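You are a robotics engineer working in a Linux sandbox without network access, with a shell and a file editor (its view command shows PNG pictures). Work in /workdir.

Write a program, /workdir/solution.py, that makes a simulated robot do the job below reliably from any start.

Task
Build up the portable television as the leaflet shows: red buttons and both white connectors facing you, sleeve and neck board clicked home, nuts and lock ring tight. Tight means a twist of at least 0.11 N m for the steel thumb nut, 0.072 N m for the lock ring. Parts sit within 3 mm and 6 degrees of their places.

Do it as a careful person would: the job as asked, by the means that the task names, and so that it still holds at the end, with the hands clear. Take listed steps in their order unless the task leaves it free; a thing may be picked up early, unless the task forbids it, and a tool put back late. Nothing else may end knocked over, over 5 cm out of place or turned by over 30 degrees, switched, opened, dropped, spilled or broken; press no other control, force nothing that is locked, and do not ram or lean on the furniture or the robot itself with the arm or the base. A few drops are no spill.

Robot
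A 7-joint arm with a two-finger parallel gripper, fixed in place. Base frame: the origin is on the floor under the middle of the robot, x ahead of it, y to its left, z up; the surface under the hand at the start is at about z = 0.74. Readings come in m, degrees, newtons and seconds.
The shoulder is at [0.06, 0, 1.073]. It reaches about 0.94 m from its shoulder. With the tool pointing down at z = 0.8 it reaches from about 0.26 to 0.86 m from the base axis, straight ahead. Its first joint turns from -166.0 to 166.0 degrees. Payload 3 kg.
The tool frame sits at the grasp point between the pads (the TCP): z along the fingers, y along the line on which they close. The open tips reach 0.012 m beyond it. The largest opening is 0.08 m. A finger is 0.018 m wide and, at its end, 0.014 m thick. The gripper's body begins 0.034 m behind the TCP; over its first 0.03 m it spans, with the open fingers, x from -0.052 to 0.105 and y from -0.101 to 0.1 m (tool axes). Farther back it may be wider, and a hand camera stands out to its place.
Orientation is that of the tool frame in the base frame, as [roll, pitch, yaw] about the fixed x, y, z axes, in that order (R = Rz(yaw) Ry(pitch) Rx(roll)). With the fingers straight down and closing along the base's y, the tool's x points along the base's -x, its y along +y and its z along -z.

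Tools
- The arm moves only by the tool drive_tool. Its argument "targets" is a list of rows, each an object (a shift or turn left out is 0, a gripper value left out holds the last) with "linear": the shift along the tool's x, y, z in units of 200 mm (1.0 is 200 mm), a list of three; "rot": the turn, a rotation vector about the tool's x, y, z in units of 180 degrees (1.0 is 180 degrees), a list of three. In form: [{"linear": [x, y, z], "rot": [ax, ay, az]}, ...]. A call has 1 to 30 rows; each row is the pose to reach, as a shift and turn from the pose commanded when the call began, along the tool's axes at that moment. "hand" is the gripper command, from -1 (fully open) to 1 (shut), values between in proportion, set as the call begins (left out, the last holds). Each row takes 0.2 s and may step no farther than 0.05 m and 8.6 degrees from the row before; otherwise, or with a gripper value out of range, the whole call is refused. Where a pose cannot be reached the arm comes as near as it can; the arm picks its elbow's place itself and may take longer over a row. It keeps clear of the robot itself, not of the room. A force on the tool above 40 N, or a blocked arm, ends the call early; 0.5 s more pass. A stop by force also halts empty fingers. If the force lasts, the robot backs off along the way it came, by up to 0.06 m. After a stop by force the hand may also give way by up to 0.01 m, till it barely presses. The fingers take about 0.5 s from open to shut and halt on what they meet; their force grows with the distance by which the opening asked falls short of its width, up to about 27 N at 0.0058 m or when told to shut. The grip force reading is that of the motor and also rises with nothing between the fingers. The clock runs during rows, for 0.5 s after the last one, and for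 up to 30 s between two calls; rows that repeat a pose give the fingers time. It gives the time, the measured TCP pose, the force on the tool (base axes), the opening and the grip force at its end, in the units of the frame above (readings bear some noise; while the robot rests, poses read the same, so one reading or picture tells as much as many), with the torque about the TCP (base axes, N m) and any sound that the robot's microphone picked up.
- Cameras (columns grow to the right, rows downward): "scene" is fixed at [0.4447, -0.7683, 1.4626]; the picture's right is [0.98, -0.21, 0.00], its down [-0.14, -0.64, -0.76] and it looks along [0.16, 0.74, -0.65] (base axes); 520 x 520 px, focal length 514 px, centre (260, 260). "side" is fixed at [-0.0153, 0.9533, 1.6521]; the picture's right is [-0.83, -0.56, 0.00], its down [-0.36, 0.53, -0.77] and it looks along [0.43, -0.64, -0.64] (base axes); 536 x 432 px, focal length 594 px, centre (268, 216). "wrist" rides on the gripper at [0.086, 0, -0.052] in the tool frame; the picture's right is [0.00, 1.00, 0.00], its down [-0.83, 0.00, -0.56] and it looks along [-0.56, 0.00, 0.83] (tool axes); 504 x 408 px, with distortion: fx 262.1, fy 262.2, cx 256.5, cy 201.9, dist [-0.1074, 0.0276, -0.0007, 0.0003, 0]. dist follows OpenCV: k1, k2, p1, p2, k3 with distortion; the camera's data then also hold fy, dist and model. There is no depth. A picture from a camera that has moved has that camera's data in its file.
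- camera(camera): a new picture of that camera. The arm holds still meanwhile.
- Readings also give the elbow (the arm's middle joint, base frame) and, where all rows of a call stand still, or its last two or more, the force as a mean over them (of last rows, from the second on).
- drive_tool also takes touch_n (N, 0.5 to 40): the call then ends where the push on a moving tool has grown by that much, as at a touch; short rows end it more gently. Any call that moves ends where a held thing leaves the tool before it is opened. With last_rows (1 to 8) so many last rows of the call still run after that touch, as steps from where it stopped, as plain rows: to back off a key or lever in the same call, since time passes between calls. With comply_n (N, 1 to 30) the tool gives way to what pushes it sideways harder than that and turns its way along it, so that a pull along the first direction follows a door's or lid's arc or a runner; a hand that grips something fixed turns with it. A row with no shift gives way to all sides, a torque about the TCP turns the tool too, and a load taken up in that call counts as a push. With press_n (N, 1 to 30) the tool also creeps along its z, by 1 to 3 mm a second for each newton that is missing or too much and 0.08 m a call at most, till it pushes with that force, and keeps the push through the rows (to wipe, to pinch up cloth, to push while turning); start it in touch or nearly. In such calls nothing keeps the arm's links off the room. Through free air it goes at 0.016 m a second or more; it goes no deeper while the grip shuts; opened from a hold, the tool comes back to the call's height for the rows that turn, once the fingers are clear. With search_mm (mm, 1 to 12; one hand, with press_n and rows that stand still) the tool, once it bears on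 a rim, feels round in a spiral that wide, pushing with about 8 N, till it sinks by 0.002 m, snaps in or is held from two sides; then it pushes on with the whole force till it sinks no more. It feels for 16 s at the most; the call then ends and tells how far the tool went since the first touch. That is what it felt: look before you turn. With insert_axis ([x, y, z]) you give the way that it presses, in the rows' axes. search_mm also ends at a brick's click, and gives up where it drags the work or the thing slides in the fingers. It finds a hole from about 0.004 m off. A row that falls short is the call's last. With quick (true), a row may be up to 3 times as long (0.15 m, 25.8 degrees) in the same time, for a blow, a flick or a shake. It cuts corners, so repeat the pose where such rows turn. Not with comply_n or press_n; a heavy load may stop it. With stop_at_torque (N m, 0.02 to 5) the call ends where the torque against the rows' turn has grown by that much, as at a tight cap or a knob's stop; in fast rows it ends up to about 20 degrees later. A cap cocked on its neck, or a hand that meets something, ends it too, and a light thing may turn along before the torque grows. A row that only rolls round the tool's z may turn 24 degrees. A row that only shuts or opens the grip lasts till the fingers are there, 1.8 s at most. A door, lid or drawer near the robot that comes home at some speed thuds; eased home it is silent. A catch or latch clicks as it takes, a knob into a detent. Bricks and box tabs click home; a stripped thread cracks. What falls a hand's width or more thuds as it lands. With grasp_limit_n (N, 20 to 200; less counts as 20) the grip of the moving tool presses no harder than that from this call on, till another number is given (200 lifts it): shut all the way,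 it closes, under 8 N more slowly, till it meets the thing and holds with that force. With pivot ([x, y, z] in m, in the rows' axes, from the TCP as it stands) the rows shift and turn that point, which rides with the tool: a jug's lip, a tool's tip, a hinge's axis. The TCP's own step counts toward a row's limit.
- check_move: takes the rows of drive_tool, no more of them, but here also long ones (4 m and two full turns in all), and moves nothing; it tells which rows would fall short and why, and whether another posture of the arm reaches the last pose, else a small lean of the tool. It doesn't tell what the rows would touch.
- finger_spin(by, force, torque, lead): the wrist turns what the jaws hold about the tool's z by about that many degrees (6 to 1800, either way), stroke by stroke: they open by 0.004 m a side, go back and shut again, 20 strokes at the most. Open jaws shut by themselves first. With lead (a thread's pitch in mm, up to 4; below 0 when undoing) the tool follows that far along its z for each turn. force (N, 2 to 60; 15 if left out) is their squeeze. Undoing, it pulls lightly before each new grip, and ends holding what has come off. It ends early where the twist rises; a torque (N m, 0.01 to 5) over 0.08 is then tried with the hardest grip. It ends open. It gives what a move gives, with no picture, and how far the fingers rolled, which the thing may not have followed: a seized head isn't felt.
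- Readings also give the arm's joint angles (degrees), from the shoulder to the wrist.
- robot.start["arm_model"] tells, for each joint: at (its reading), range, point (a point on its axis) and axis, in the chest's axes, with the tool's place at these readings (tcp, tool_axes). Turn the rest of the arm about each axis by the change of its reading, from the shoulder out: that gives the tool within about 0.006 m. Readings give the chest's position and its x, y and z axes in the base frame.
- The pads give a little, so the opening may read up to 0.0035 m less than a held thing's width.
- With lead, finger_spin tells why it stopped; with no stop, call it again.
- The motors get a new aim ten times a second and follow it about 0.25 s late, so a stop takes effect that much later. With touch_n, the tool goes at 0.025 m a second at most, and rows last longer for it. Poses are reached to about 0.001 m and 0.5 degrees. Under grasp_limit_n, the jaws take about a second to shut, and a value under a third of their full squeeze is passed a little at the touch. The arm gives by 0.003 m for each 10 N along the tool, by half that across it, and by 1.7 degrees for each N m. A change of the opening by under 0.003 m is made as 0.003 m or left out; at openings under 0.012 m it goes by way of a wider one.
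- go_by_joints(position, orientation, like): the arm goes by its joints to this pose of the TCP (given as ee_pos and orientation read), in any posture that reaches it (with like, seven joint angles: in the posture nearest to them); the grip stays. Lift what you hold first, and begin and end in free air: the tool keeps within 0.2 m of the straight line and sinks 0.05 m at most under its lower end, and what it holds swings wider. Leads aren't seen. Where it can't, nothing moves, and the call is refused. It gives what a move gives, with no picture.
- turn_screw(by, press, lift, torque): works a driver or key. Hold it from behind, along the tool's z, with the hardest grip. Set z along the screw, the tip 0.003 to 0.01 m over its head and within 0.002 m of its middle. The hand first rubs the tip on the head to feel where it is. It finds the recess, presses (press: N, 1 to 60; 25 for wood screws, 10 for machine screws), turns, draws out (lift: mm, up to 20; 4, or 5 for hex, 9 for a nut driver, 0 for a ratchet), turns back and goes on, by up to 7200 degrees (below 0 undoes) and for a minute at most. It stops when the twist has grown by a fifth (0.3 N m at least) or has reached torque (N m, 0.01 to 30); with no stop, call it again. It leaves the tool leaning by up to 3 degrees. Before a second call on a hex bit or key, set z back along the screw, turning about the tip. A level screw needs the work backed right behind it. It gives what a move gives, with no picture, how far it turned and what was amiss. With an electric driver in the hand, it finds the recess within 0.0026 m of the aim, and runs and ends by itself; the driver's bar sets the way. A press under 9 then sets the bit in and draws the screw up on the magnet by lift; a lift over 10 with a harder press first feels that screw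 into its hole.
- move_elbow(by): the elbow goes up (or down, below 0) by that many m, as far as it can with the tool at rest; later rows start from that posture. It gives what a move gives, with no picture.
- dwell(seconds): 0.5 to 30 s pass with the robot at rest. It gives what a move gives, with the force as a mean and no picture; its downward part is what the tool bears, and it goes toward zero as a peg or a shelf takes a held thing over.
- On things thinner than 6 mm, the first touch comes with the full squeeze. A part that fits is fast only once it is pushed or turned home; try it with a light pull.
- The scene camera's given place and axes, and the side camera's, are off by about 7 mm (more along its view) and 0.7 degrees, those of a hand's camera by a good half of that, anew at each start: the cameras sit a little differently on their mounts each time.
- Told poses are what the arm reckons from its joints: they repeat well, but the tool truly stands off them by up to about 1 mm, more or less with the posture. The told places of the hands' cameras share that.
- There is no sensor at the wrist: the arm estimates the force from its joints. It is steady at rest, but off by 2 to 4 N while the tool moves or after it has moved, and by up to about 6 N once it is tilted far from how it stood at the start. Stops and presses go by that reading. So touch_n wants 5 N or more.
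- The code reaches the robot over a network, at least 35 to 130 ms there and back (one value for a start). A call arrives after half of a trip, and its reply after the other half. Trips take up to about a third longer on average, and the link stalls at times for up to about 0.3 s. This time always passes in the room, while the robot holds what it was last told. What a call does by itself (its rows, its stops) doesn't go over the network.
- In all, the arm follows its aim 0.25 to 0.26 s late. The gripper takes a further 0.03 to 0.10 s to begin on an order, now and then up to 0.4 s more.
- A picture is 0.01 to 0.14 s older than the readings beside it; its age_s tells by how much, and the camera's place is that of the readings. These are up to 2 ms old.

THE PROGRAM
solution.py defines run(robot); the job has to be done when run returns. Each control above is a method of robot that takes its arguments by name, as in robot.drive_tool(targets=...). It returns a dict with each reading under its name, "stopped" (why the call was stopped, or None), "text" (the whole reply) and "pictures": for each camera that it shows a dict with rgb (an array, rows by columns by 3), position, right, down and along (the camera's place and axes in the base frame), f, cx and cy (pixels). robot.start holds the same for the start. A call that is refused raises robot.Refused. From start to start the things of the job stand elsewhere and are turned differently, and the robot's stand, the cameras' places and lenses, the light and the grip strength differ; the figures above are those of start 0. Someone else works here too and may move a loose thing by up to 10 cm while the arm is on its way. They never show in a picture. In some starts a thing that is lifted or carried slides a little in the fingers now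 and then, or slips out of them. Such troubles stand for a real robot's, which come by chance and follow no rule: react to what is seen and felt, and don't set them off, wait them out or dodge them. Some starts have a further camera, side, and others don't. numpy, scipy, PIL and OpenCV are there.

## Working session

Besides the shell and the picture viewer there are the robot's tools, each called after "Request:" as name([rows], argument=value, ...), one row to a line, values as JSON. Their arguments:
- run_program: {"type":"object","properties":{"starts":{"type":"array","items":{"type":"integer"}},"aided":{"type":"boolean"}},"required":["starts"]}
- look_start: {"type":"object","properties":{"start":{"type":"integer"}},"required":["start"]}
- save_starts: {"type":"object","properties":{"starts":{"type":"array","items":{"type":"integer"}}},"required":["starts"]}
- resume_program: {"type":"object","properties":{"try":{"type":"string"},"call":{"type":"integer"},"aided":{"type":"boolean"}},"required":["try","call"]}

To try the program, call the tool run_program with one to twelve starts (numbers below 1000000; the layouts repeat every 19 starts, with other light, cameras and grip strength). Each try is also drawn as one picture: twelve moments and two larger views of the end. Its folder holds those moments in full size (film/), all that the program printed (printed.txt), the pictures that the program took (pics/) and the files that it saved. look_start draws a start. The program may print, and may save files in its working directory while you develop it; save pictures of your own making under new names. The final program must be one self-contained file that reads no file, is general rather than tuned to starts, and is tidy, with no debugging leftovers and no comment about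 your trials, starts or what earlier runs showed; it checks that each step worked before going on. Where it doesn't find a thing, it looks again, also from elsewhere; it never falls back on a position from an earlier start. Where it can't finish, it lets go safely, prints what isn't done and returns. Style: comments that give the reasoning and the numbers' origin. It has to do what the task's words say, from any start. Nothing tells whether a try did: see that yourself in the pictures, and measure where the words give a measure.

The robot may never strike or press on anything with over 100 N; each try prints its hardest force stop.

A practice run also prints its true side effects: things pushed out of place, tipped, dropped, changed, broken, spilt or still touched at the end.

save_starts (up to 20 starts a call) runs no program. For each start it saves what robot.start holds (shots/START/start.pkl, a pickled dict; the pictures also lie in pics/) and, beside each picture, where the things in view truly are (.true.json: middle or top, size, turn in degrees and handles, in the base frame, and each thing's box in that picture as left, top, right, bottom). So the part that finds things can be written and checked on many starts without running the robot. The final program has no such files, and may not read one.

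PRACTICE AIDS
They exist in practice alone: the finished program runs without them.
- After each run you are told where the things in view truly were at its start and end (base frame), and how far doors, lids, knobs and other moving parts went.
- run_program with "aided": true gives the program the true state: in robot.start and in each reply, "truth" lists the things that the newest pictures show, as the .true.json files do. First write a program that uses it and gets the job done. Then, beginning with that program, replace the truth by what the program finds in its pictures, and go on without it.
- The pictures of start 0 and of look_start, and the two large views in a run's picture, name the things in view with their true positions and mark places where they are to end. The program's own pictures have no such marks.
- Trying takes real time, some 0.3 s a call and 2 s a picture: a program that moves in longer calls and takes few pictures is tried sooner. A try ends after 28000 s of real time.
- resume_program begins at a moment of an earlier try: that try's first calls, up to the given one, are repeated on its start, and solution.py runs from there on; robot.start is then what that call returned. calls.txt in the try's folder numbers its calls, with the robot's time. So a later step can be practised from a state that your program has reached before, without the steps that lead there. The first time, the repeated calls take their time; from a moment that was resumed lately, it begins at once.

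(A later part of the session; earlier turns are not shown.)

```bash
cd /workdir && wc -l src/*.py && cat src/0_head.py src/1_geom.py src/2_arm.py
```

```text
    1 src/0_head.py
  196 src/1_geom.py
  275 src/2_arm.py
  249 src/3_vision.py
  110 src/4_parts.py
  524 src/5_job.py
   98 src/dev.py
   49 src/t_world.py
 1502 total
"""Builds up the portable television."""
import contextlib
import itertools

import cv2
import numpy as np
from scipy.spatial.transform import Rotation

MM = 0.001
TABLE = 0.74
UP = np.array([0.0, 0.0, 1.0])
PAIR = (-1, 1)


class Trouble(Exception):
    """A step did not work."""


# ---------------------------------------------------------------- poses

def pose(at=(0, 0, 0), yaw=0.0, tilt=0.0):
    """4 x 4 pose whose z leans by `tilt` towards the heading `yaw` (degrees)."""
    T = np.eye(4)
    T[:3, :3] = Rotation.from_euler("ZY", [yaw, tilt], degrees=True).as_matrix()
    T[:3, 3] = at
    return T


def tool_pose(at, yaw, tilt=0.0):
    """Fingers down; the hand leans towards `yaw`, its camera is on the opposite, upper side."""
    return pose(at, yaw, tilt) @ np.diag([-1.0, 1, -1, 1])


def moved(T, by):
    T = T.copy()
    T[:3, 3] += by
    return T


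def raised(T, by):
    return moved(T, UP * by)


def inv(T):
    return np.linalg.inv(T)


def apply(T, points):
    return points @ np.swapaxes(T[..., :3, :3], -1, -2) + (T[..., None, :3, 3] if T.ndim > 2 else T[:3, 3])


def twist(x):
    """Pose from a shift (mm) and a rotation vector (degrees)."""
    T = np.eye(4)
    T[:3, :3] = cv2.Rodrigues(np.radians(x[3:6]))[0]
    T[:3, 3] = np.asarray(x[:3]) * MM
    return T


def untwist(T):
    return np.r_[T[:3, 3] / MM, Rotation.from_matrix(T[:3, :3]).as_rotvec(degrees=True)]


def yaw_of(T):
    return np.degrees(np.arctan2(T[1, 0] - T[0, 1], T[0, 0] + T[1, 1]))


def tilt_of(T):
    return np.degrees(np.arccos(np.clip(T[2, 2], -1, 1)))


def wrap(angle, period=360):
    return (angle + period / 2) % period - period / 2


def heading(yaw):
    return np.array([np.cos(np.radians(yaw)), np.sin(np.radians(yaw)), 0.0])


def norm(v):
    return np.linalg.norm(v, axis=-1)


def dot(a, b):
    return (a * b).sum(-1, keepdims=True)


# ---------------------------------------------------------------- shapes

class Solid:
    """An upright body from z0 to z1, all in mm. Its outline is a circle (one radius) or a rounded
    rectangle (half length, half width, corner radius); `top` tapers it, `hole` pierces it.
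    `lines` names what shows as a sharp line in pictures: t(op rim), b(ottom rim), s(ides), or of a
    rounded top rim only the f(ar part), which stands against the background."""

    def __init__(self, z0, z1, size, top=None, hole=None, at=(0, 0), yaw=0, lines="tbs"):
        three = np.ones(3) * MM
        self.z0, self.z1, self.lines = z0 * MM, z1 * MM, lines
        self.low = three * size
        self.high = self.low if top is None else three * top
        self.hole = None if hole is None else three * hole
        self.frame = pose((at[0] * MM, at[1] * MM, 0), yaw)
        self.back = inv(self.frame)
        self.steep = np.cos(np.arctan2(np.abs(self.high - self.low)[:2].max(), self.z1 - self.z0))
        self.radius = max(norm(size[:2] - size[2]) + size[2] for size in (self.low, self.high))
        self.rims = {key: [self.outline(s, z) for s in (size, self.hole) if s is not None]
                     for key, size, z in (("b", self.low, self.z0), ("t", self.high, self.z1))}

    @staticmethod
    def flat_distance(p, size):
        corner = size[..., 2]
        u = np.abs(p[..., :2]) - size[..., :2] + corner[..., None]
        return norm(np.maximum(u, 0)) + np.minimum(u.max(-1), 0) - corner

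    def outline(self, size, z):
        """Points round an outline at the height z, each with the outline's direction (n x 2 x 3)."""
        a, b, corner = size
        pieces = np.cumsum([0] + [np.pi / 2 * corner, 2 * (a - corner), np.pi / 2 * corner, 2 * (b - corner)] * 2)
        count = 2 * int(2 * np.sqrt(pieces[-1] / MM))
        s = (np.arange(count) + 0.5) / count * pieces[-1]
        phi = np.interp(s, pieces, np.pi / 2 * np.array([0, 1, 1, 2, 2, 3, 3, 4, 4]))
        normals = np.c_[np.cos(phi), np.sin(phi), 0 * phi]
        x = np.interp(s, pieces, (a - corner) * np.array([1, 1, -1, -1, -1, -1, 1, 1, 1]))
        y = np.interp(s, pieces, (b - corner) * np.array([1, 1, 1, 1, -1, -1, -1, -1, 1]))
        points = apply(self.frame, np.c_[x, y, z + 0 * x] + corner * normals)
        return np.stack([points, np.cross(UP, normals) @ self.frame[:3, :3].T], 1)

    def edges(self, eye):
        """Its lines as seen from `eye`: the rims, and the sides where the view grazes them."""
        found = [rim for key in "tb" if key in self.lines for rim in self.rims[key]]
< truncated lines 198-245 >
...s.radius for s in solids)
        self.height = max(s.z1 for s in solids)

    def edges(self, eye):
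        return np.concatenate([e for s in self.solids for e in s.edges(apply(inv(self.pose), eye))])

    def hides(self, points, eye):
        back = inv(self.pose)
        return np.any([s.hides(apply(back, points), apply(back, eye)) for s in self.solids], axis=0)

    def distance(self, points, far=np.inf):
        """Distance of base-frame points; those clearly beyond `far` are given that value."""
        p = apply(inv(self.pose), points)
        near = (norm(p[..., :2]) < self.reach + far) & (p[..., 2] < self.height + far)
        out = np.broadcast_to(far, near.shape).astype(float)
        if near.any():
            out[near] = np.min([s.distance(p[near]) for s in self.solids], axis=0)
        return out


# ---------------------------------------------------------------- the arm

# Link lengths and joint ranges as robot.start["arm_model"] gives them.
SHOULDER = np.array([0.06, 0.0, 1.073])
UPPER, FORE, CRANK, WRIST, TOOL = 0.316, 0.384, 0.0825, 0.088, 0.207
LIMITS = np.array([[-164, 164], [-99, 99], [-164, 164], [6, 174], [-164, 164], [-33, 179], [-209, 119]])


def turned(v, axis, degrees):
    a = np.radians(degrees)[..., None]
    return v * np.cos(a) + np.cross(axis, v) * np.sin(a)


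def angle(a, b, axis):
    return np.degrees(np.arctan2(dot(np.cross(a, b), axis), dot(a, b)))[..., 0]


def forward(q):
    """Tool poses, joint axes and points on these axes, for rows of joint angles."""
    axes = [np.broadcast_to([0.0, 1, 0], (len(q), 3)), np.broadcast_to(UP, (len(q), 3))]
    for k in range(7):
        axes.append(turned(axes[-2], axes[-1], q[:, k]))
    _, _, _, a3, a4, a5, a6, z, y = axes
    elbow = SHOULDER + UPPER * a3 + CRANK * np.cross(a4, a3)
    wrist = elbow + FORE * a5 - CRANK * np.cross(a4, a5)
    flange = wrist + WRIST * np.cross(z, a6)
    T = np.tile(np.eye(4), (len(q), 1, 1))
    T[:, :3] = np.stack([np.cross(y, z), y, z, flange + TOOL * z], -1)
    return T, np.stack(axes[1:8], 1), np.stack([SHOULDER + 0 * z] * 3 + [elbow, wrist, wrist, flange], 1)


def postures(T, step=3.0):
    """Joint angles that reach the tool pose T: closed form for each sampled angle of the last joint."""
    y, z = T[:3, 1], T[:3, 2]
    flange = T[:3, 3] - TOOL * z - SHOULDER
    q7 = wrap(angle(np.cross(flange, z), y, z) + np.arange(-180, 180, step) + 45) - 45
    a6 = turned(y, z, -q7)
    u = np.cross(z, a6)
    d = flange - WRIST * u
    upper, fore = np.hypot(UPPER, CRANK), np.hypot(FORE, CRANK)
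    found = []
    with np.errstate(invalid="ignore"):
        q4 = (np.arctan2(CRANK, UPPER) + np.arctan2(CRANK, FORE)
              + np.arccos((dot(d, d) - upper ** 2 - fore ** 2) / (2 * upper * fore)))
        along = FORE + UPPER * np.cos(q4) + CRANK * np.sin(q4)
        across = CRANK * (np.cos(q4) - 1) - UPPER * np.sin(q4)
        for bend, side in itertools.product((-1, 1), (1, -1)):
            q6 = np.arctan2(dot(d, u), dot(d, z)) + bend * np.arccos(along / np.hypot(dot(d, u), dot(d, z)))
            a5 = np.cos(q6) * z + np.sin(q6) * u
            x5 = (d - along * a5) / across
            a4, a3 = np.cross(a5, x5), np.cos(q4) * a5 - np.sin(q4) * x5
            q1 = np.arctan2(side * a3[:, 1], side * a3[:, 0])
            a2 = np.c_[-np.sin(q1), np.cos(q1), 0 * q1]
            found.append(np.c_[np.degrees(np.c_[q1, side * np.arccos(a3[:, 2])]), angle(a2, a4, a3),
                               np.degrees(q4), angle(a4, a6, a5), np.degrees(q6), q7])
        q = np.concatenate(found)
        return q[in_range(q)]


def in_range(q):
    return ((q > LIMITS[:, 0] + 2) & (q < LIMITS[:, 1] - 2)).all(-1)


def strain(q):
    """What a posture is worth avoiding, in degrees of travel: a swivelled elbow, a twisted forearm,
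    a joint near its end, and a straight wrist, from which small moves swing the arm far."""
    spare = np.minimum(q - LIMITS[:, 0], LIMITS[:, 1] - q).min(1)
    return np.abs(q[:, 2]) + 0.3 * np.abs(q[:, 4]) + 4 * np.maximum(0, 12 - spare) + 2 * np.maximum(0, 20 - q[:, 5])


def between(A, B, step, turn):
    """Poses on the straight way from A to B, at most `step` (m) and `turn` (degrees) apart."""
    x = untwist(inv(A) @ B)
    n = int(max(norm(x[:3]) * MM / step, norm(x[3:]) / turn) - 1e-6) + 1
    return [A @ twist(x * k / n) for k in range(1, n + 1)]


def follow(q, T):
    """Where drive_tool takes the joints for a small step to T: the least change that gets there.
    Also tells which postures did get there."""
    for _ in range(4):
        now, axes, points = forward(q)
        error = np.c_[T[:3, 3] - now[:, :3, 3], np.cross(now[:, :3, :3], T[None, :3, :3], axis=1).sum(2) / 2]
        J = np.concatenate([np.cross(axes, now[:, None, :3, 3] - points), axes], 2)
        step = J @ np.linalg.solve(J.swapaxes(1, 2) @ J + 1e-6 * np.eye(6), error[..., None])
        q = q + np.degrees(step[..., 0])
    return q, in_range(q) & (norm(error) < 2 * MM)


def hand_balls(opening):
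    """Balls (x, y, z, radius in the tool frame) that fill the hand, from the task's figures and its
    outline in the pictures: its body with the box on its back, camera and flange, and its fingers."""
    balls = [(x, y, -44, 10) for x in (-10, 10) for y in np.linspace(-91, 91, 14)]
    balls += [(0, y, z, r) for z, r in ((-62, 25), (-88, 31)) for y in np.linspace(r - 102, 102 - r, 7)]
    balls += [(-42, y, z, 11) for y in (-20, 0, 20) for z in (-58, -72, -86)]
    balls += [(95, 0, -68, 23), (68, 0, -82, 12), (48, 0, -88, 12), (0, -68, -132, 28), (0, 0, -135, 48)]
    finger = [(x, y, 8, 4) for x in (-5, 5) for y in (4, 10)] + [(x, 7, z, 7) for x in (-2, 2) for z in (3, -4)]
    finger += [(0, 12, -16, 9), (0, 17, -27, 10)]
    fingers = [(x, side * (opening / MM / 2 + y), z, r) for side in PAIR for x, y, z, r in finger]
    return np.array(balls) * MM, np.array(fingers) * MM


def link_balls(axes, points):
    """Balls that fill wrist, forearm and elbow. The forearm joins the wrist from one side,
    where it stands out by 0.13 m."""
    a5, a6, z = axes[:, 4], axes[:, 5], axes[:, 6]
    elbow, wrist, flange = points[:, 3], points[:, 4], points[:, 6]
    balls = [(flange + z * 0.02, 50), (flange - z * 0.03, 52), ((flange + wrist) / 2, 55), (elbow, 90)]
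    balls += [(wrist + (side * a6 - back * a5) * MM, r) for back, side, r in
              ((0, 0, 58), (0, 40, 58), (0, 80, 58), (60, 80, 48), (120, 70, 45), (180, 40, 55), (240, 0, 64), (310, 0, 66))]
    return np.stack([b[0] for b in balls], 1), np.array([b[1] for b in balls]) * MM


class Arm:
    """Moves the hand among the known things and keeps track of what it holds."""

    def __init__(self, robot):
        self.robot = robot
        self.things = []
        self.edge = -1.0        # x of the table's near edge; until it is seen, the table is everywhere
        self.load = None        # the thing in the fingers
        self.grasp = None       # its pose in the tool frame
        self.read(robot.start)
        self.aim = self.pose    # drive_tool's rows count from the commanded pose, not the measured one

    def read(self, reply):
        self.pose = np.eye(4)
        self.pose[:3, :3] = Rotation.from_euler("xyz", reply["orientation"], degrees=True).as_matrix()
        self.pose[:3, 3] = reply["ee_pos"]
        self.q = np.array([reply["joint angles"]], float)
        self.opening, self.force, self.torque = reply["opening"], np.array(reply["wrist_force"]), np.array(reply["torque"])
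        self.text, self.stopped = reply.get("text") or "", reply.get("stopped")
        if self.load:
            self.load.pose = self.pose @ self.grasp
            if "left the tool" in self.text or self.opening < self.load.width - 4 * MM:
                self.load, self.aim = None, self.pose
                raise Trouble("it slipped from the fingers")
        if "passed its limit" in self.text or "blocked" in (self.stopped or ""):
            self.aim = self.pose
            raise Trouble("the arm met something")

    # ---- room

    def room(self, centres, radii, skip=()):
        """Least gap between balls (rows x balls x 3) and the things, for each row; 0.05 m is plenty."""
        gap = np.full(centres.shape[:-1], 0.05)
        for thing in self.things:
            if thing.pose is not None and thing is not self.load and thing not in skip:
                gap = np.minimum(gap, thing.distance(centres, radii + 0.05) - radii)
        return gap.min(-1)

    def over_table(self, centres, radii):
        return (np.hypot(np.maximum(self.edge - centres[..., 0], 0), np.maximum(centres[..., 2] - TABLE, 0)) - radii).min(-1)

    def hand_room(self, T, opening, touch=()):
        """Room of the hand at the poses T; its fingers may touch the things in `touch`."""
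        body, fingers = ((apply(T, balls[:, :3]), balls[:, 3]) for balls in hand_balls(opening))
        return np.min([self.room(*body), self.over_table(*body), self.room(*fingers, touch)], axis=0)

    def arm_room(self, q):
        centres, radii = link_balls(*forward(q)[1:])
        return np.minimum(self.room(centres, radii), self.over_table(centres, radii))

    def whole_room(self, q):
        T = forward(q)[0]
        gap = np.minimum(self.arm_room(q), self.hand_room(T, self.opening))
        if self.load:
            points = apply(T @ self.grasp, self.load.skin)
            gap = np.min([gap, self.room(points, np.zeros(points.shape[1])), points[..., 2].min(-1) - TABLE], axis=0)
        return gap

    def posture(self, T, *then):
        """The posture at T from which straight moves through `then` keep the links clearest of
        everything, and of equally good ones the plainest and nearest. None if there is none."""
        first = q = postures(T)
        if not len(q):
            return None
        gap, cost, gone = self.arm_room(q), strain(q), np.abs(first - self.q).max(1)
        for A, B in zip((T,) + then, then):
            for step in between(A, B, 0.04, 12):
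                (q, reached), last = follow(q, step), q
                gap = np.where(reached, np.minimum(gap, self.arm_room(q)), -1)
                cost, gone = np.maximum(cost, strain(q)), gone + np.abs(q - last)[:, :4].sum(1)
        cost += 0.3 * gone + ((0.05 - gap) / MM) ** 2 / 10
        best = np.argmin(np.where(gap > 0.008, cost, np.inf))
        return first[best:best + 1] if gap[best] > 0.008 else None

    # ---- moves

    def line(self, *poses, step=0.045, turn=8.0, wait=0, opening=None, **options):
        """Straight moves through the poses, after `wait` rows at rest. True if nothing ended them early."""
        start = self.aim
        path = [start] * wait + [P for A, B in zip((start,) + poses, poses) for P in between(A, B, step, turn)]
        if opening is not None:
            options["hand"] = float(np.clip(1 - opening / 0.04, -1, 1))
        for first in range(0, len(path), 30):
            part = path[first:first + 30]
            rows = [untwist(inv(self.aim) @ P) for P in part]
            self.read(self.robot.drive_tool(
                targets=[{"linear": (x[:3] / 200).tolist(), "rot": (x[3:] / 180).tolist()} for x in rows], **options))
            if "on the row's line" in self.text:
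                way = part[-1][:3, 3] - self.aim[:3, 3]
                self.aim = moved(self.aim, way * ((self.pose - self.aim)[:3, 3] @ way) / max(way @ way, 1e-12))
            elif self.stopped or "out of reach" in self.text or "press_n" in options:
                self.aim = self.pose
            else:
                self.aim = part[-1]
                continue
            return False
        return True

    def roll(self, T, **options):
        """To T, which differs mainly by a turn about the tool's z. Rows that only roll may be three times as fast."""
        steps = untwist(inv(self.aim) @ T)
        if norm(steps[[0, 1, 3, 4]]) > 0.01:
            self.line(T @ pose(yaw=-yaw_of(inv(self.aim) @ T)))
        return self.line(T, turn=23, **options)

    def fingers(self, opening, **options):
        self.line(wait=1, opening=opening, **options)

    def swing(self, q, T=None):
        """By the joints to the posture q. go_by_joints refuses wide or sagging ways, so these are halved."""
        places = forward(np.linspace(self.q[0], q[0], 9))[0][:, :3, 3]
        T = forward(q)[0][0] if T is None else T
        if (places[:, 2].min() > places[[0, -1], 2].min() - 0.03
                and norm(places - np.linspace(places[0], places[-1], 9)).max() < 0.15):
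            try:
                self.read(self.robot.go_by_joints(
                    position=T[:3, 3].tolist(), like=q[0].tolist(),
                    orientation=Rotation.from_matrix(T[:3, :3]).as_euler("xyz", degrees=True).tolist()))
                self.aim = self.pose if self.stopped else T
                return not self.stopped
            except self.robot.Refused:
                if np.abs(q - self.q).max() < 15:
                    return self.line(T)
        return self.swing((self.q + q) / 2) and self.swing(q, T)

    def climb(self, T, q):
        """Poses and postures straight above T, in steps of 0.03 m."""
        stairs = [(T, q)]
        while stairs[-1][0][2, 3] < 1.2:
            T = raised(T, 0.03)
            q, reached = follow(q, T)
            if not reached[0] or self.arm_room(q)[0] < 0.004:
                break
            stairs.append((T, q))
        return stairs

    def free(self, *postures):
        """Whether the joints can go through these postures. The gap asked for grows from each end
        of the way, since the ends may lie in tight places."""
        path = np.concatenate([np.linspace(a[0], b[0], 25) for a, b in zip(postures, postures[1:])])
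        places = forward(path)[0][:, :3, 3]
        gone = np.minimum(norm(places - places[0]), norm(places - places[-1]))
        return (self.whole_room(path) > np.minimum(0.004 + 0.3 * gone, 0.025)).all()

    def travel(self, T, *then):
        """Go to T: up as far as needed, across by the joints, and down. If that is blocked,
        by way of a plain posture high above the table."""
        q = self.posture(T, *then)
        if q is None:
            raise Trouble("a place is out of reach")
        ups, downs = self.climb(self.aim, self.q), self.climb(T, q)
        halfway = (self.q + q)[0] / 2
        plain = np.array([[np.degrees(np.arctan2(*(self.aim + T)[1::-1, 3])), -20, 0, 110, 0, 90, halfway[6]]])
        pairs = sorted(itertools.product(range(len(ups)), range(len(downs))),
                       key=lambda n: sum(n) + 2 * np.count_nonzero(n) + 0.1 * abs(n[0] - n[1]))
        for via, (i, k) in itertools.product(([], [plain]), pairs):
            (A, qa), (B, qb) = ups[i], downs[k]
            if self.free(qa, *via, qb):
                if (not i or self.line(A)) and all(map(self.swing, via)) and self.swing(qb, B) and (not k or self.line(T)):
                    return
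                raise Trouble("a move was stopped")
        raise Trouble("there is no free way")
```

```bash
cd /workdir && cat src/3_vision.py
```

```text
# ---------------------------------------------------------------- seeing

def hand_shape(opening):
    """What the hand hides in its own pictures: the fingers, 1 mm larger all round, and the body."""
    half = opening / MM / 2
    return [Solid(-60, -33, (22, 100, 0))] + [
        Solid(z0, z1, (10.5, thick, 0), at=(0, side * (half + out)))
        for side in (-1, 1) for z0, z1, thick, out in ((-10, 13, 8.5, 7), (-21, -10, 11, 12), (-34, -21, 11, 18))]


class View:
    """A picture of the hand camera, with the gradients that edge finding needs."""

    def __init__(self, picture, tool, opening):
        self.rgb = cv2.GaussianBlur(np.asarray(picture["rgb"], np.float32), (0, 0), 0.6)
        u, _, v = np.linalg.svd(np.array([picture[k] for k in ("right", "down", "along")]).T)
        self.told = pose(picture["position"])
        self.told[:3, :3] = u @ v
        self.focal = np.array([picture["f"], picture.get("fy", picture["f"])])
        self.centre = np.array([picture["cx"], picture["cy"]])
        self.distortion = picture.get("dist", [0] * 5)
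        self.hand = Thing("hand", hand_shape(opening), tool)
        self.gx, self.gy = gradients(self.rgb)
        self.grain = 2 * np.median(norm(self.gx))       # gradients well above this are edges
        self.bearings = bearings(self.gx, self.gy, self.grain)

    def pixels(self, p):
        """Where points of the camera's frame lie in the picture; far outside if they are off its field."""
        k1, k2, p1, p2, k3 = self.distortion
        x, y = np.moveaxis(np.clip(p[..., :2] / np.maximum(p[..., 2:], 0.01), -1.6, 1.6), -1, 0)
        r2 = x * x + y * y
        g = 1 + r2 * (k1 + r2 * (k2 + r2 * k3)) + 2 * (p1 * y + p2 * x)
        return np.stack([x * g + p2 * r2, y * g + p1 * r2], -1) * self.focal + self.centre

    def shows(self, pixels):
        return ((pixels > 3) & (pixels < np.array(self.rgb.shape[1::-1]) - 4)).all(-1)


def gradients(rgb):
    return [cv2.Scharr(rgb, -1, dx, 1 - dx, scale=1 / 32) for dx in (1, 0)]


def bearings(gx, gy, grain):
    """For each pixel the doubled direction across its edge, of length 1 at clear edges and 0 in flat
    places. It does not depend on contrast or its sign, which mirrors and the light keep changing."""
    xx, yy, xy = (cv2.GaussianBlur(cv2.transform(a * b, np.ones((1, 3))), (0, 0), 1) for a, b in ((gx, gx), (gy, gy), (gx, gy)))
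    return np.stack([xx - yy, 2 * xy], -1) / (xx + yy + np.float32(grain) ** 2)[..., None]


def doubled(n):
    return np.stack([n[..., 0] ** 2 - n[..., 1] ** 2, 2 * n[..., 0] * n[..., 1]], -1)


def sample(image, pixels, how=cv2.INTER_LINEAR):
    return cv2.remap(image, pixels.astype(np.float32), None, how)


class Eye:
    """Finds things by laying their lines over the edges in the hand camera's pictures."""

    def __init__(self, things):
        self.things = things
        self.mount = None       # the camera's true pose in the tool frame
        self.told_mount = None
        self.shift = None       # by which all told camera places differ from the told tool poses

    def settle(self, views):
        """Learn how told camera places and tool poses belong together. From then on a picture's tool pose
        is taken from its camera place, since that is read at the moment of the picture."""
        tools, told = np.array([v.hand.pose for v in views]), np.array([v.told for v in views])
        level = np.broadcast_to(np.eye(3)[:, :2], (len(views), 3, 2))
        x = np.linalg.lstsq(np.concatenate([tools[:, :3, :3], level], 2).reshape(-1, 5),
                            (told - tools)[:, :3, 3].ravel(), rcond=None)[0]
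        self.told_mount, self.shift = pose(x[:3]), np.r_[x[3:], 0]
        self.told_mount[:3, :3] = Rotation.from_matrix((inv(tools) @ told)[:, :3, :3]).mean().as_matrix()
        self.mount = self.told_mount
        for view in views:
            self.place(view)

    def place(self, view):
        view.hand.pose = moved(view.told, -self.shift) @ inv(self.told_mount)

    def camera(self, view):
        return view.hand.pose @ self.mount

    def seen(self, view, points, *also, skip=None):
        """Which base-frame points are in the picture, and hidden by no known thing."""
        camera = self.camera(view)
        clear = view.shows(view.pixels(apply(inv(camera), points)))
        for thing in {view.hand, *also, *self.things} - {skip}:
            if thing.pose is not None and clear.any():
                clear[clear] = ~thing.hides(points[clear], camera[:3, 3])
        return clear

    def lines(self, thing, view):
        """The thing's visible line points (in its own frame), their pixels, the unit normals in the
        picture, and the pixels per mm there."""
        camera = self.camera(view)
        edges = thing.edges(camera[:3, 3])
        points, ways = edges[self.seen(view, apply(thing.pose, edges[:, 0]), thing)].swapaxes(0, 1)
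        T = inv(camera) @ thing.pose
        pixels = view.pixels(apply(T, points))
        along = view.pixels(apply(T, points + ways * 0.1 * MM)) - pixels
        normals = along[:, ::-1] * [1, -1] / norm(along)[:, None]
        return points, pixels, normals, view.focal[0] * MM / apply(T, points)[:, 2]

    def match(self, thing, view, span):
        """For each visible line point the edge within `span` pixels across it: the points, their
        pixels and normals, the offsets of the edges, and how far each is to be trusted."""
        points, pixels, normals, _ = self.lines(thing, view)
        if not len(points):
            return points, pixels, normals, points[:, 0], points[:, 0]
        steps = np.arange(-span - 0.5, span + 0.6, 0.5)
        across = pixels[:, None] + steps[:, None] * normals[:, None]
        gx, gy = (sample(g, across, cv2.INTER_CUBIC) for g in (view.gx, view.gy))
        g = norm(gx * normals[:, None, :1] + gy * normals[:, None, 1:])
        clear = dot(sample(view.bearings, across), doubled(normals)[:, None])[:, 1:-1, 0].clip(0) ** 2
        left, mid, right = g[:, :-2], g[:, 1:-1], g[:, 2:]
        clear *= (mid > left) & (mid >= right)
        best = np.arange(len(g)), np.argmax(clear * np.sqrt(mid) * np.exp(-2 * (steps[1:-1] / span) ** 2), 1)
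        peak = (right - left)[best] / np.maximum((2 * mid - left - right)[best], 1e-6) / 4
        return points, pixels, normals, steps[1:-1][best[1]] + peak.clip(-0.3, 0.3), clear[best]

    def fit(self, thing, views, leeway, spans=(3, 2, 1.5, 1.5), mount=(0,) * 6, about=None):
        """Move the thing, and the camera on its mount, until lines and edges agree (Gauss-Newton with
        Cauchy weights). `leeway` and `mount` say how far each may be off along and about its own axes
        (mm, degrees), or those of `about`. Gives the share of its lines that lie on edges."""
        leeway = np.r_[leeway, mount].astype(float)
        free = np.flatnonzero(leeway)
        about = thing.pose if about is None else about
        start, x, hits = (inv(about) @ thing.pose, self.mount), np.zeros(12), np.zeros(0)

        def placed(x):
            return about @ twist(x[:6]) @ start[0], start[1] @ twist(x[6:])

        for span in spans:
            rows = []
            for view in views:
                points, pixels, normals, offsets, trust = self.match(thing, view, span)
                slopes = [dot(view.pixels(apply(inv(view.hand.pose @ m) @ p, points)) - pixels, normals) * 100
                          for p, m in (placed(x + 0.01 * unit) for unit in np.eye(12)[free])]
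                rows.append(np.column_stack([offsets, trust, *slopes]))
            rows = np.concatenate(rows)
            offsets, trust, J, step = rows[:, 0], rows[:, 1], rows[:, 2:], np.zeros(len(free))
            for _ in range(8):
                weights = trust / (1 + ((offsets - J @ step) / (0.3 * span)) ** 2)
                step = np.linalg.solve(J.T * weights @ J + np.diag(leeway[free] ** -2),
                                       J.T * weights @ offsets - x[free] / leeway[free] ** 2)
            x[free] += step
            thing.pose, self.mount = placed(x)
            hits = trust * np.exp(-(offsets - J @ step) ** 2)
        return hits.sum() / (len(hits) + 5)

    def track(self, thing, view, leeway, starts, about=None):
        """Fit the thing from where it was and from poses that are off that by `starts` (mm, degrees), since
        a fit from a few mm away may settle on the wrong rim. Keeps the best, and gives how sure it is."""
        last, fits = thing.pose, []
        about = last if about is None else about
        for start in [(0,) * 6, *starts]:
            there = about @ twist(start)
            thing.pose = there @ inv(about) @ last
            fits.append((self.fit(thing, [view], leeway, (5, 3, 2, 1.5), about=there) + 0.03 * (not fits), thing.pose))
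        sure, thing.pose = max(fits, key=lambda fit: fit[0])
        return sure

    def aim(self, thing, views):
        """Turn a thing that is round or square but for one small solid, its last, until that solid's lines lie
        on edges. Points on edges speak for a heading, points in view but on no edge against it.
        Gives by how many points the best heading leads those that differ from it by 20 degrees or more."""
        at, mark = thing.pose, Thing("mark", thing.solids[-1:])
        turns, votes = np.arange(0, 360, 90 if thing.square else 3), []
        for turn in turns:
            thing.pose = mark.pose = at @ pose(yaw=turn)
            found = [self.match(mark, view, 3)[3:] for view in views]
            votes.append(sum((trust * np.exp(-(offsets / 2.5) ** 2) - 0.2).sum() for offsets, trust in found))
        best = turns[np.argmax(votes)]
        thing.pose = at @ pose(yaw=best)
        return max(votes) - max(np.array(votes)[np.abs(wrap(turns - best)) >= 20])

    def plan(self, views, frame, half, cell, skip):
        """The pictures' edges as they would lie in the xy plane of `frame`, in a grid of cells. Edges
        that truly lie in that plane add up over the pictures; the others smear out."""
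        x, y = np.meshgrid(*(np.arange(-n, n + 1) * cell for n in half))
        grid = apply(frame, np.stack([x, y, 0 * x], -1)).astype(np.float32)
        coarse = cv2.resize(grid, None, fx=0.2, fy=0.2)
        total, weight = np.zeros(x.shape + (2,), np.float32), np.full(x.shape, 0.2, np.float32)
        for view in views:
            back = inv(self.camera(view)).astype(np.float32)
            sharp = np.minimum(view.focal[0] * cell / norm(apply(back, coarse)), 1)
            clear = self.seen(view, coarse.reshape(-1, 3), skip=skip).reshape(sharp.shape)
            if clear.any():
                share = cv2.resize(np.float32(clear * sharp ** 2), x.shape[::-1])
                flat = sample(view.rgb, view.pixels(apply(back, grid)))
                total += share[..., None] * bearings(*gradients(flat), view.grain)
                weight += share
        return total / weight[..., None]

    def guesses(self, thing, views, frame, half, cell, turns):
        """Poses within `half` (m) of `frame` at which the thing's top rims lie on edges, best first."""
        rims = [(s.z1, rim) for s in thing.solids if s.lines for rim in s.rims["t"]]
        half, margin = (np.ones(2) * half / cell).astype(int), int(thing.reach / cell) + 1
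        scores = np.zeros((len(turns), 2 * half[1] + 1, 2 * half[0] + 1), np.float32)
        for z in {z for z, _ in rims}:
            edges = self.plan(views, frame @ pose(UP * z), half + margin, cell, thing)
            marks = np.concatenate([rim for height, rim in rims if height == z])
            for score, turn in zip(scores, turns):
                points, ways = apply(pose(yaw=turn), marks).swapaxes(0, 1)
                pattern = np.zeros((2 * margin + 1, 2 * margin + 1, 2), np.float32)
                np.add.at(pattern, tuple(np.rint(points[:, 1::-1] / cell + margin).astype(int).T), -doubled(ways))
                score += cv2.matchTemplate(edges, pattern, cv2.TM_CCORR)
        best = scores.max(0)
        rows, columns = np.nonzero(best == cv2.dilate(best, np.ones((margin, margin))))
        order = np.argsort(-best[rows, columns])
        for r, c in zip(rows[order], columns[order]):
            yield frame @ pose(((c - half[0]) * cell, (r - half[1]) * cell, 0), turns[scores[:, r, c].argmax()])

    def vacant(self, thing, at):
        """Whether the thing could lie at this pose without running into another."""
        return all(other.distance(apply(at, thing.skin), 0.01).min() > -1.5 * MM
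                   and (thing.reach > 0.05 or other.reach > 0.05 or norm((at - other.pose)[:3, 3]) > 0.02)
                   for other in self.things if other is not thing and other.pose is not None)

    def find(self, thing, views, frame, half, turns=None, tries=5):
        """Put the thing where it is best seen within `half` (m) of `frame`. Gives how sure that is."""
        turns = turns or range(0, thing.period or 1, 10 if thing.reach < 0.05 else 5)
        guesses = self.guesses(thing, views, frame, half, max(1.5 * MM, thing.reach / 25), turns)
        best, thing.pose = (0, None), None
        for guess in itertools.islice((g for g in guesses if self.vacant(thing, g)), tries):
            thing.pose = guess
            sure = self.fit(thing, views, (3, 3, 0, 0, 0, 10 * bool(thing.period)), (4, 3, 2))
            best = max(best, (sure * self.likeness(thing, views), thing.pose), key=lambda b: b[0])
        sure, thing.pose = best
        return sure

    def likeness(self, thing, views):
        """From 0 to 1, how well the shares of red and blue on the thing's top suit it."""
        if not thing.tint:
            return 1
        (radius, z), found = thing.tint[0], [np.zeros((0, 3))]
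        points = apply(thing.pose, np.array([radius * heading(a) + UP * (z + 0.3) for a in range(0, 360, 20)]) * MM)
        for view in views:
            pixels = view.pixels(apply(inv(self.camera(view)), points))
            found.append(sample(view.rgb, pixels[None])[0][self.seen(view, points, thing)])
        rgb = np.concatenate(found)
        if not len(rgb):
            return 0
        shade = np.median(rgb / (rgb.sum(1, keepdims=True) + 1), 0)[::2] - 1 / 3
        paler_or_deeper = np.linspace(0.4, 1.5, 12)[:, None] * (np.array(thing.tint[1]) - 1 / 3)
        return 1 / (1 + (norm(shade - paler_or_deeper).min() / 0.055) ** 4)
```

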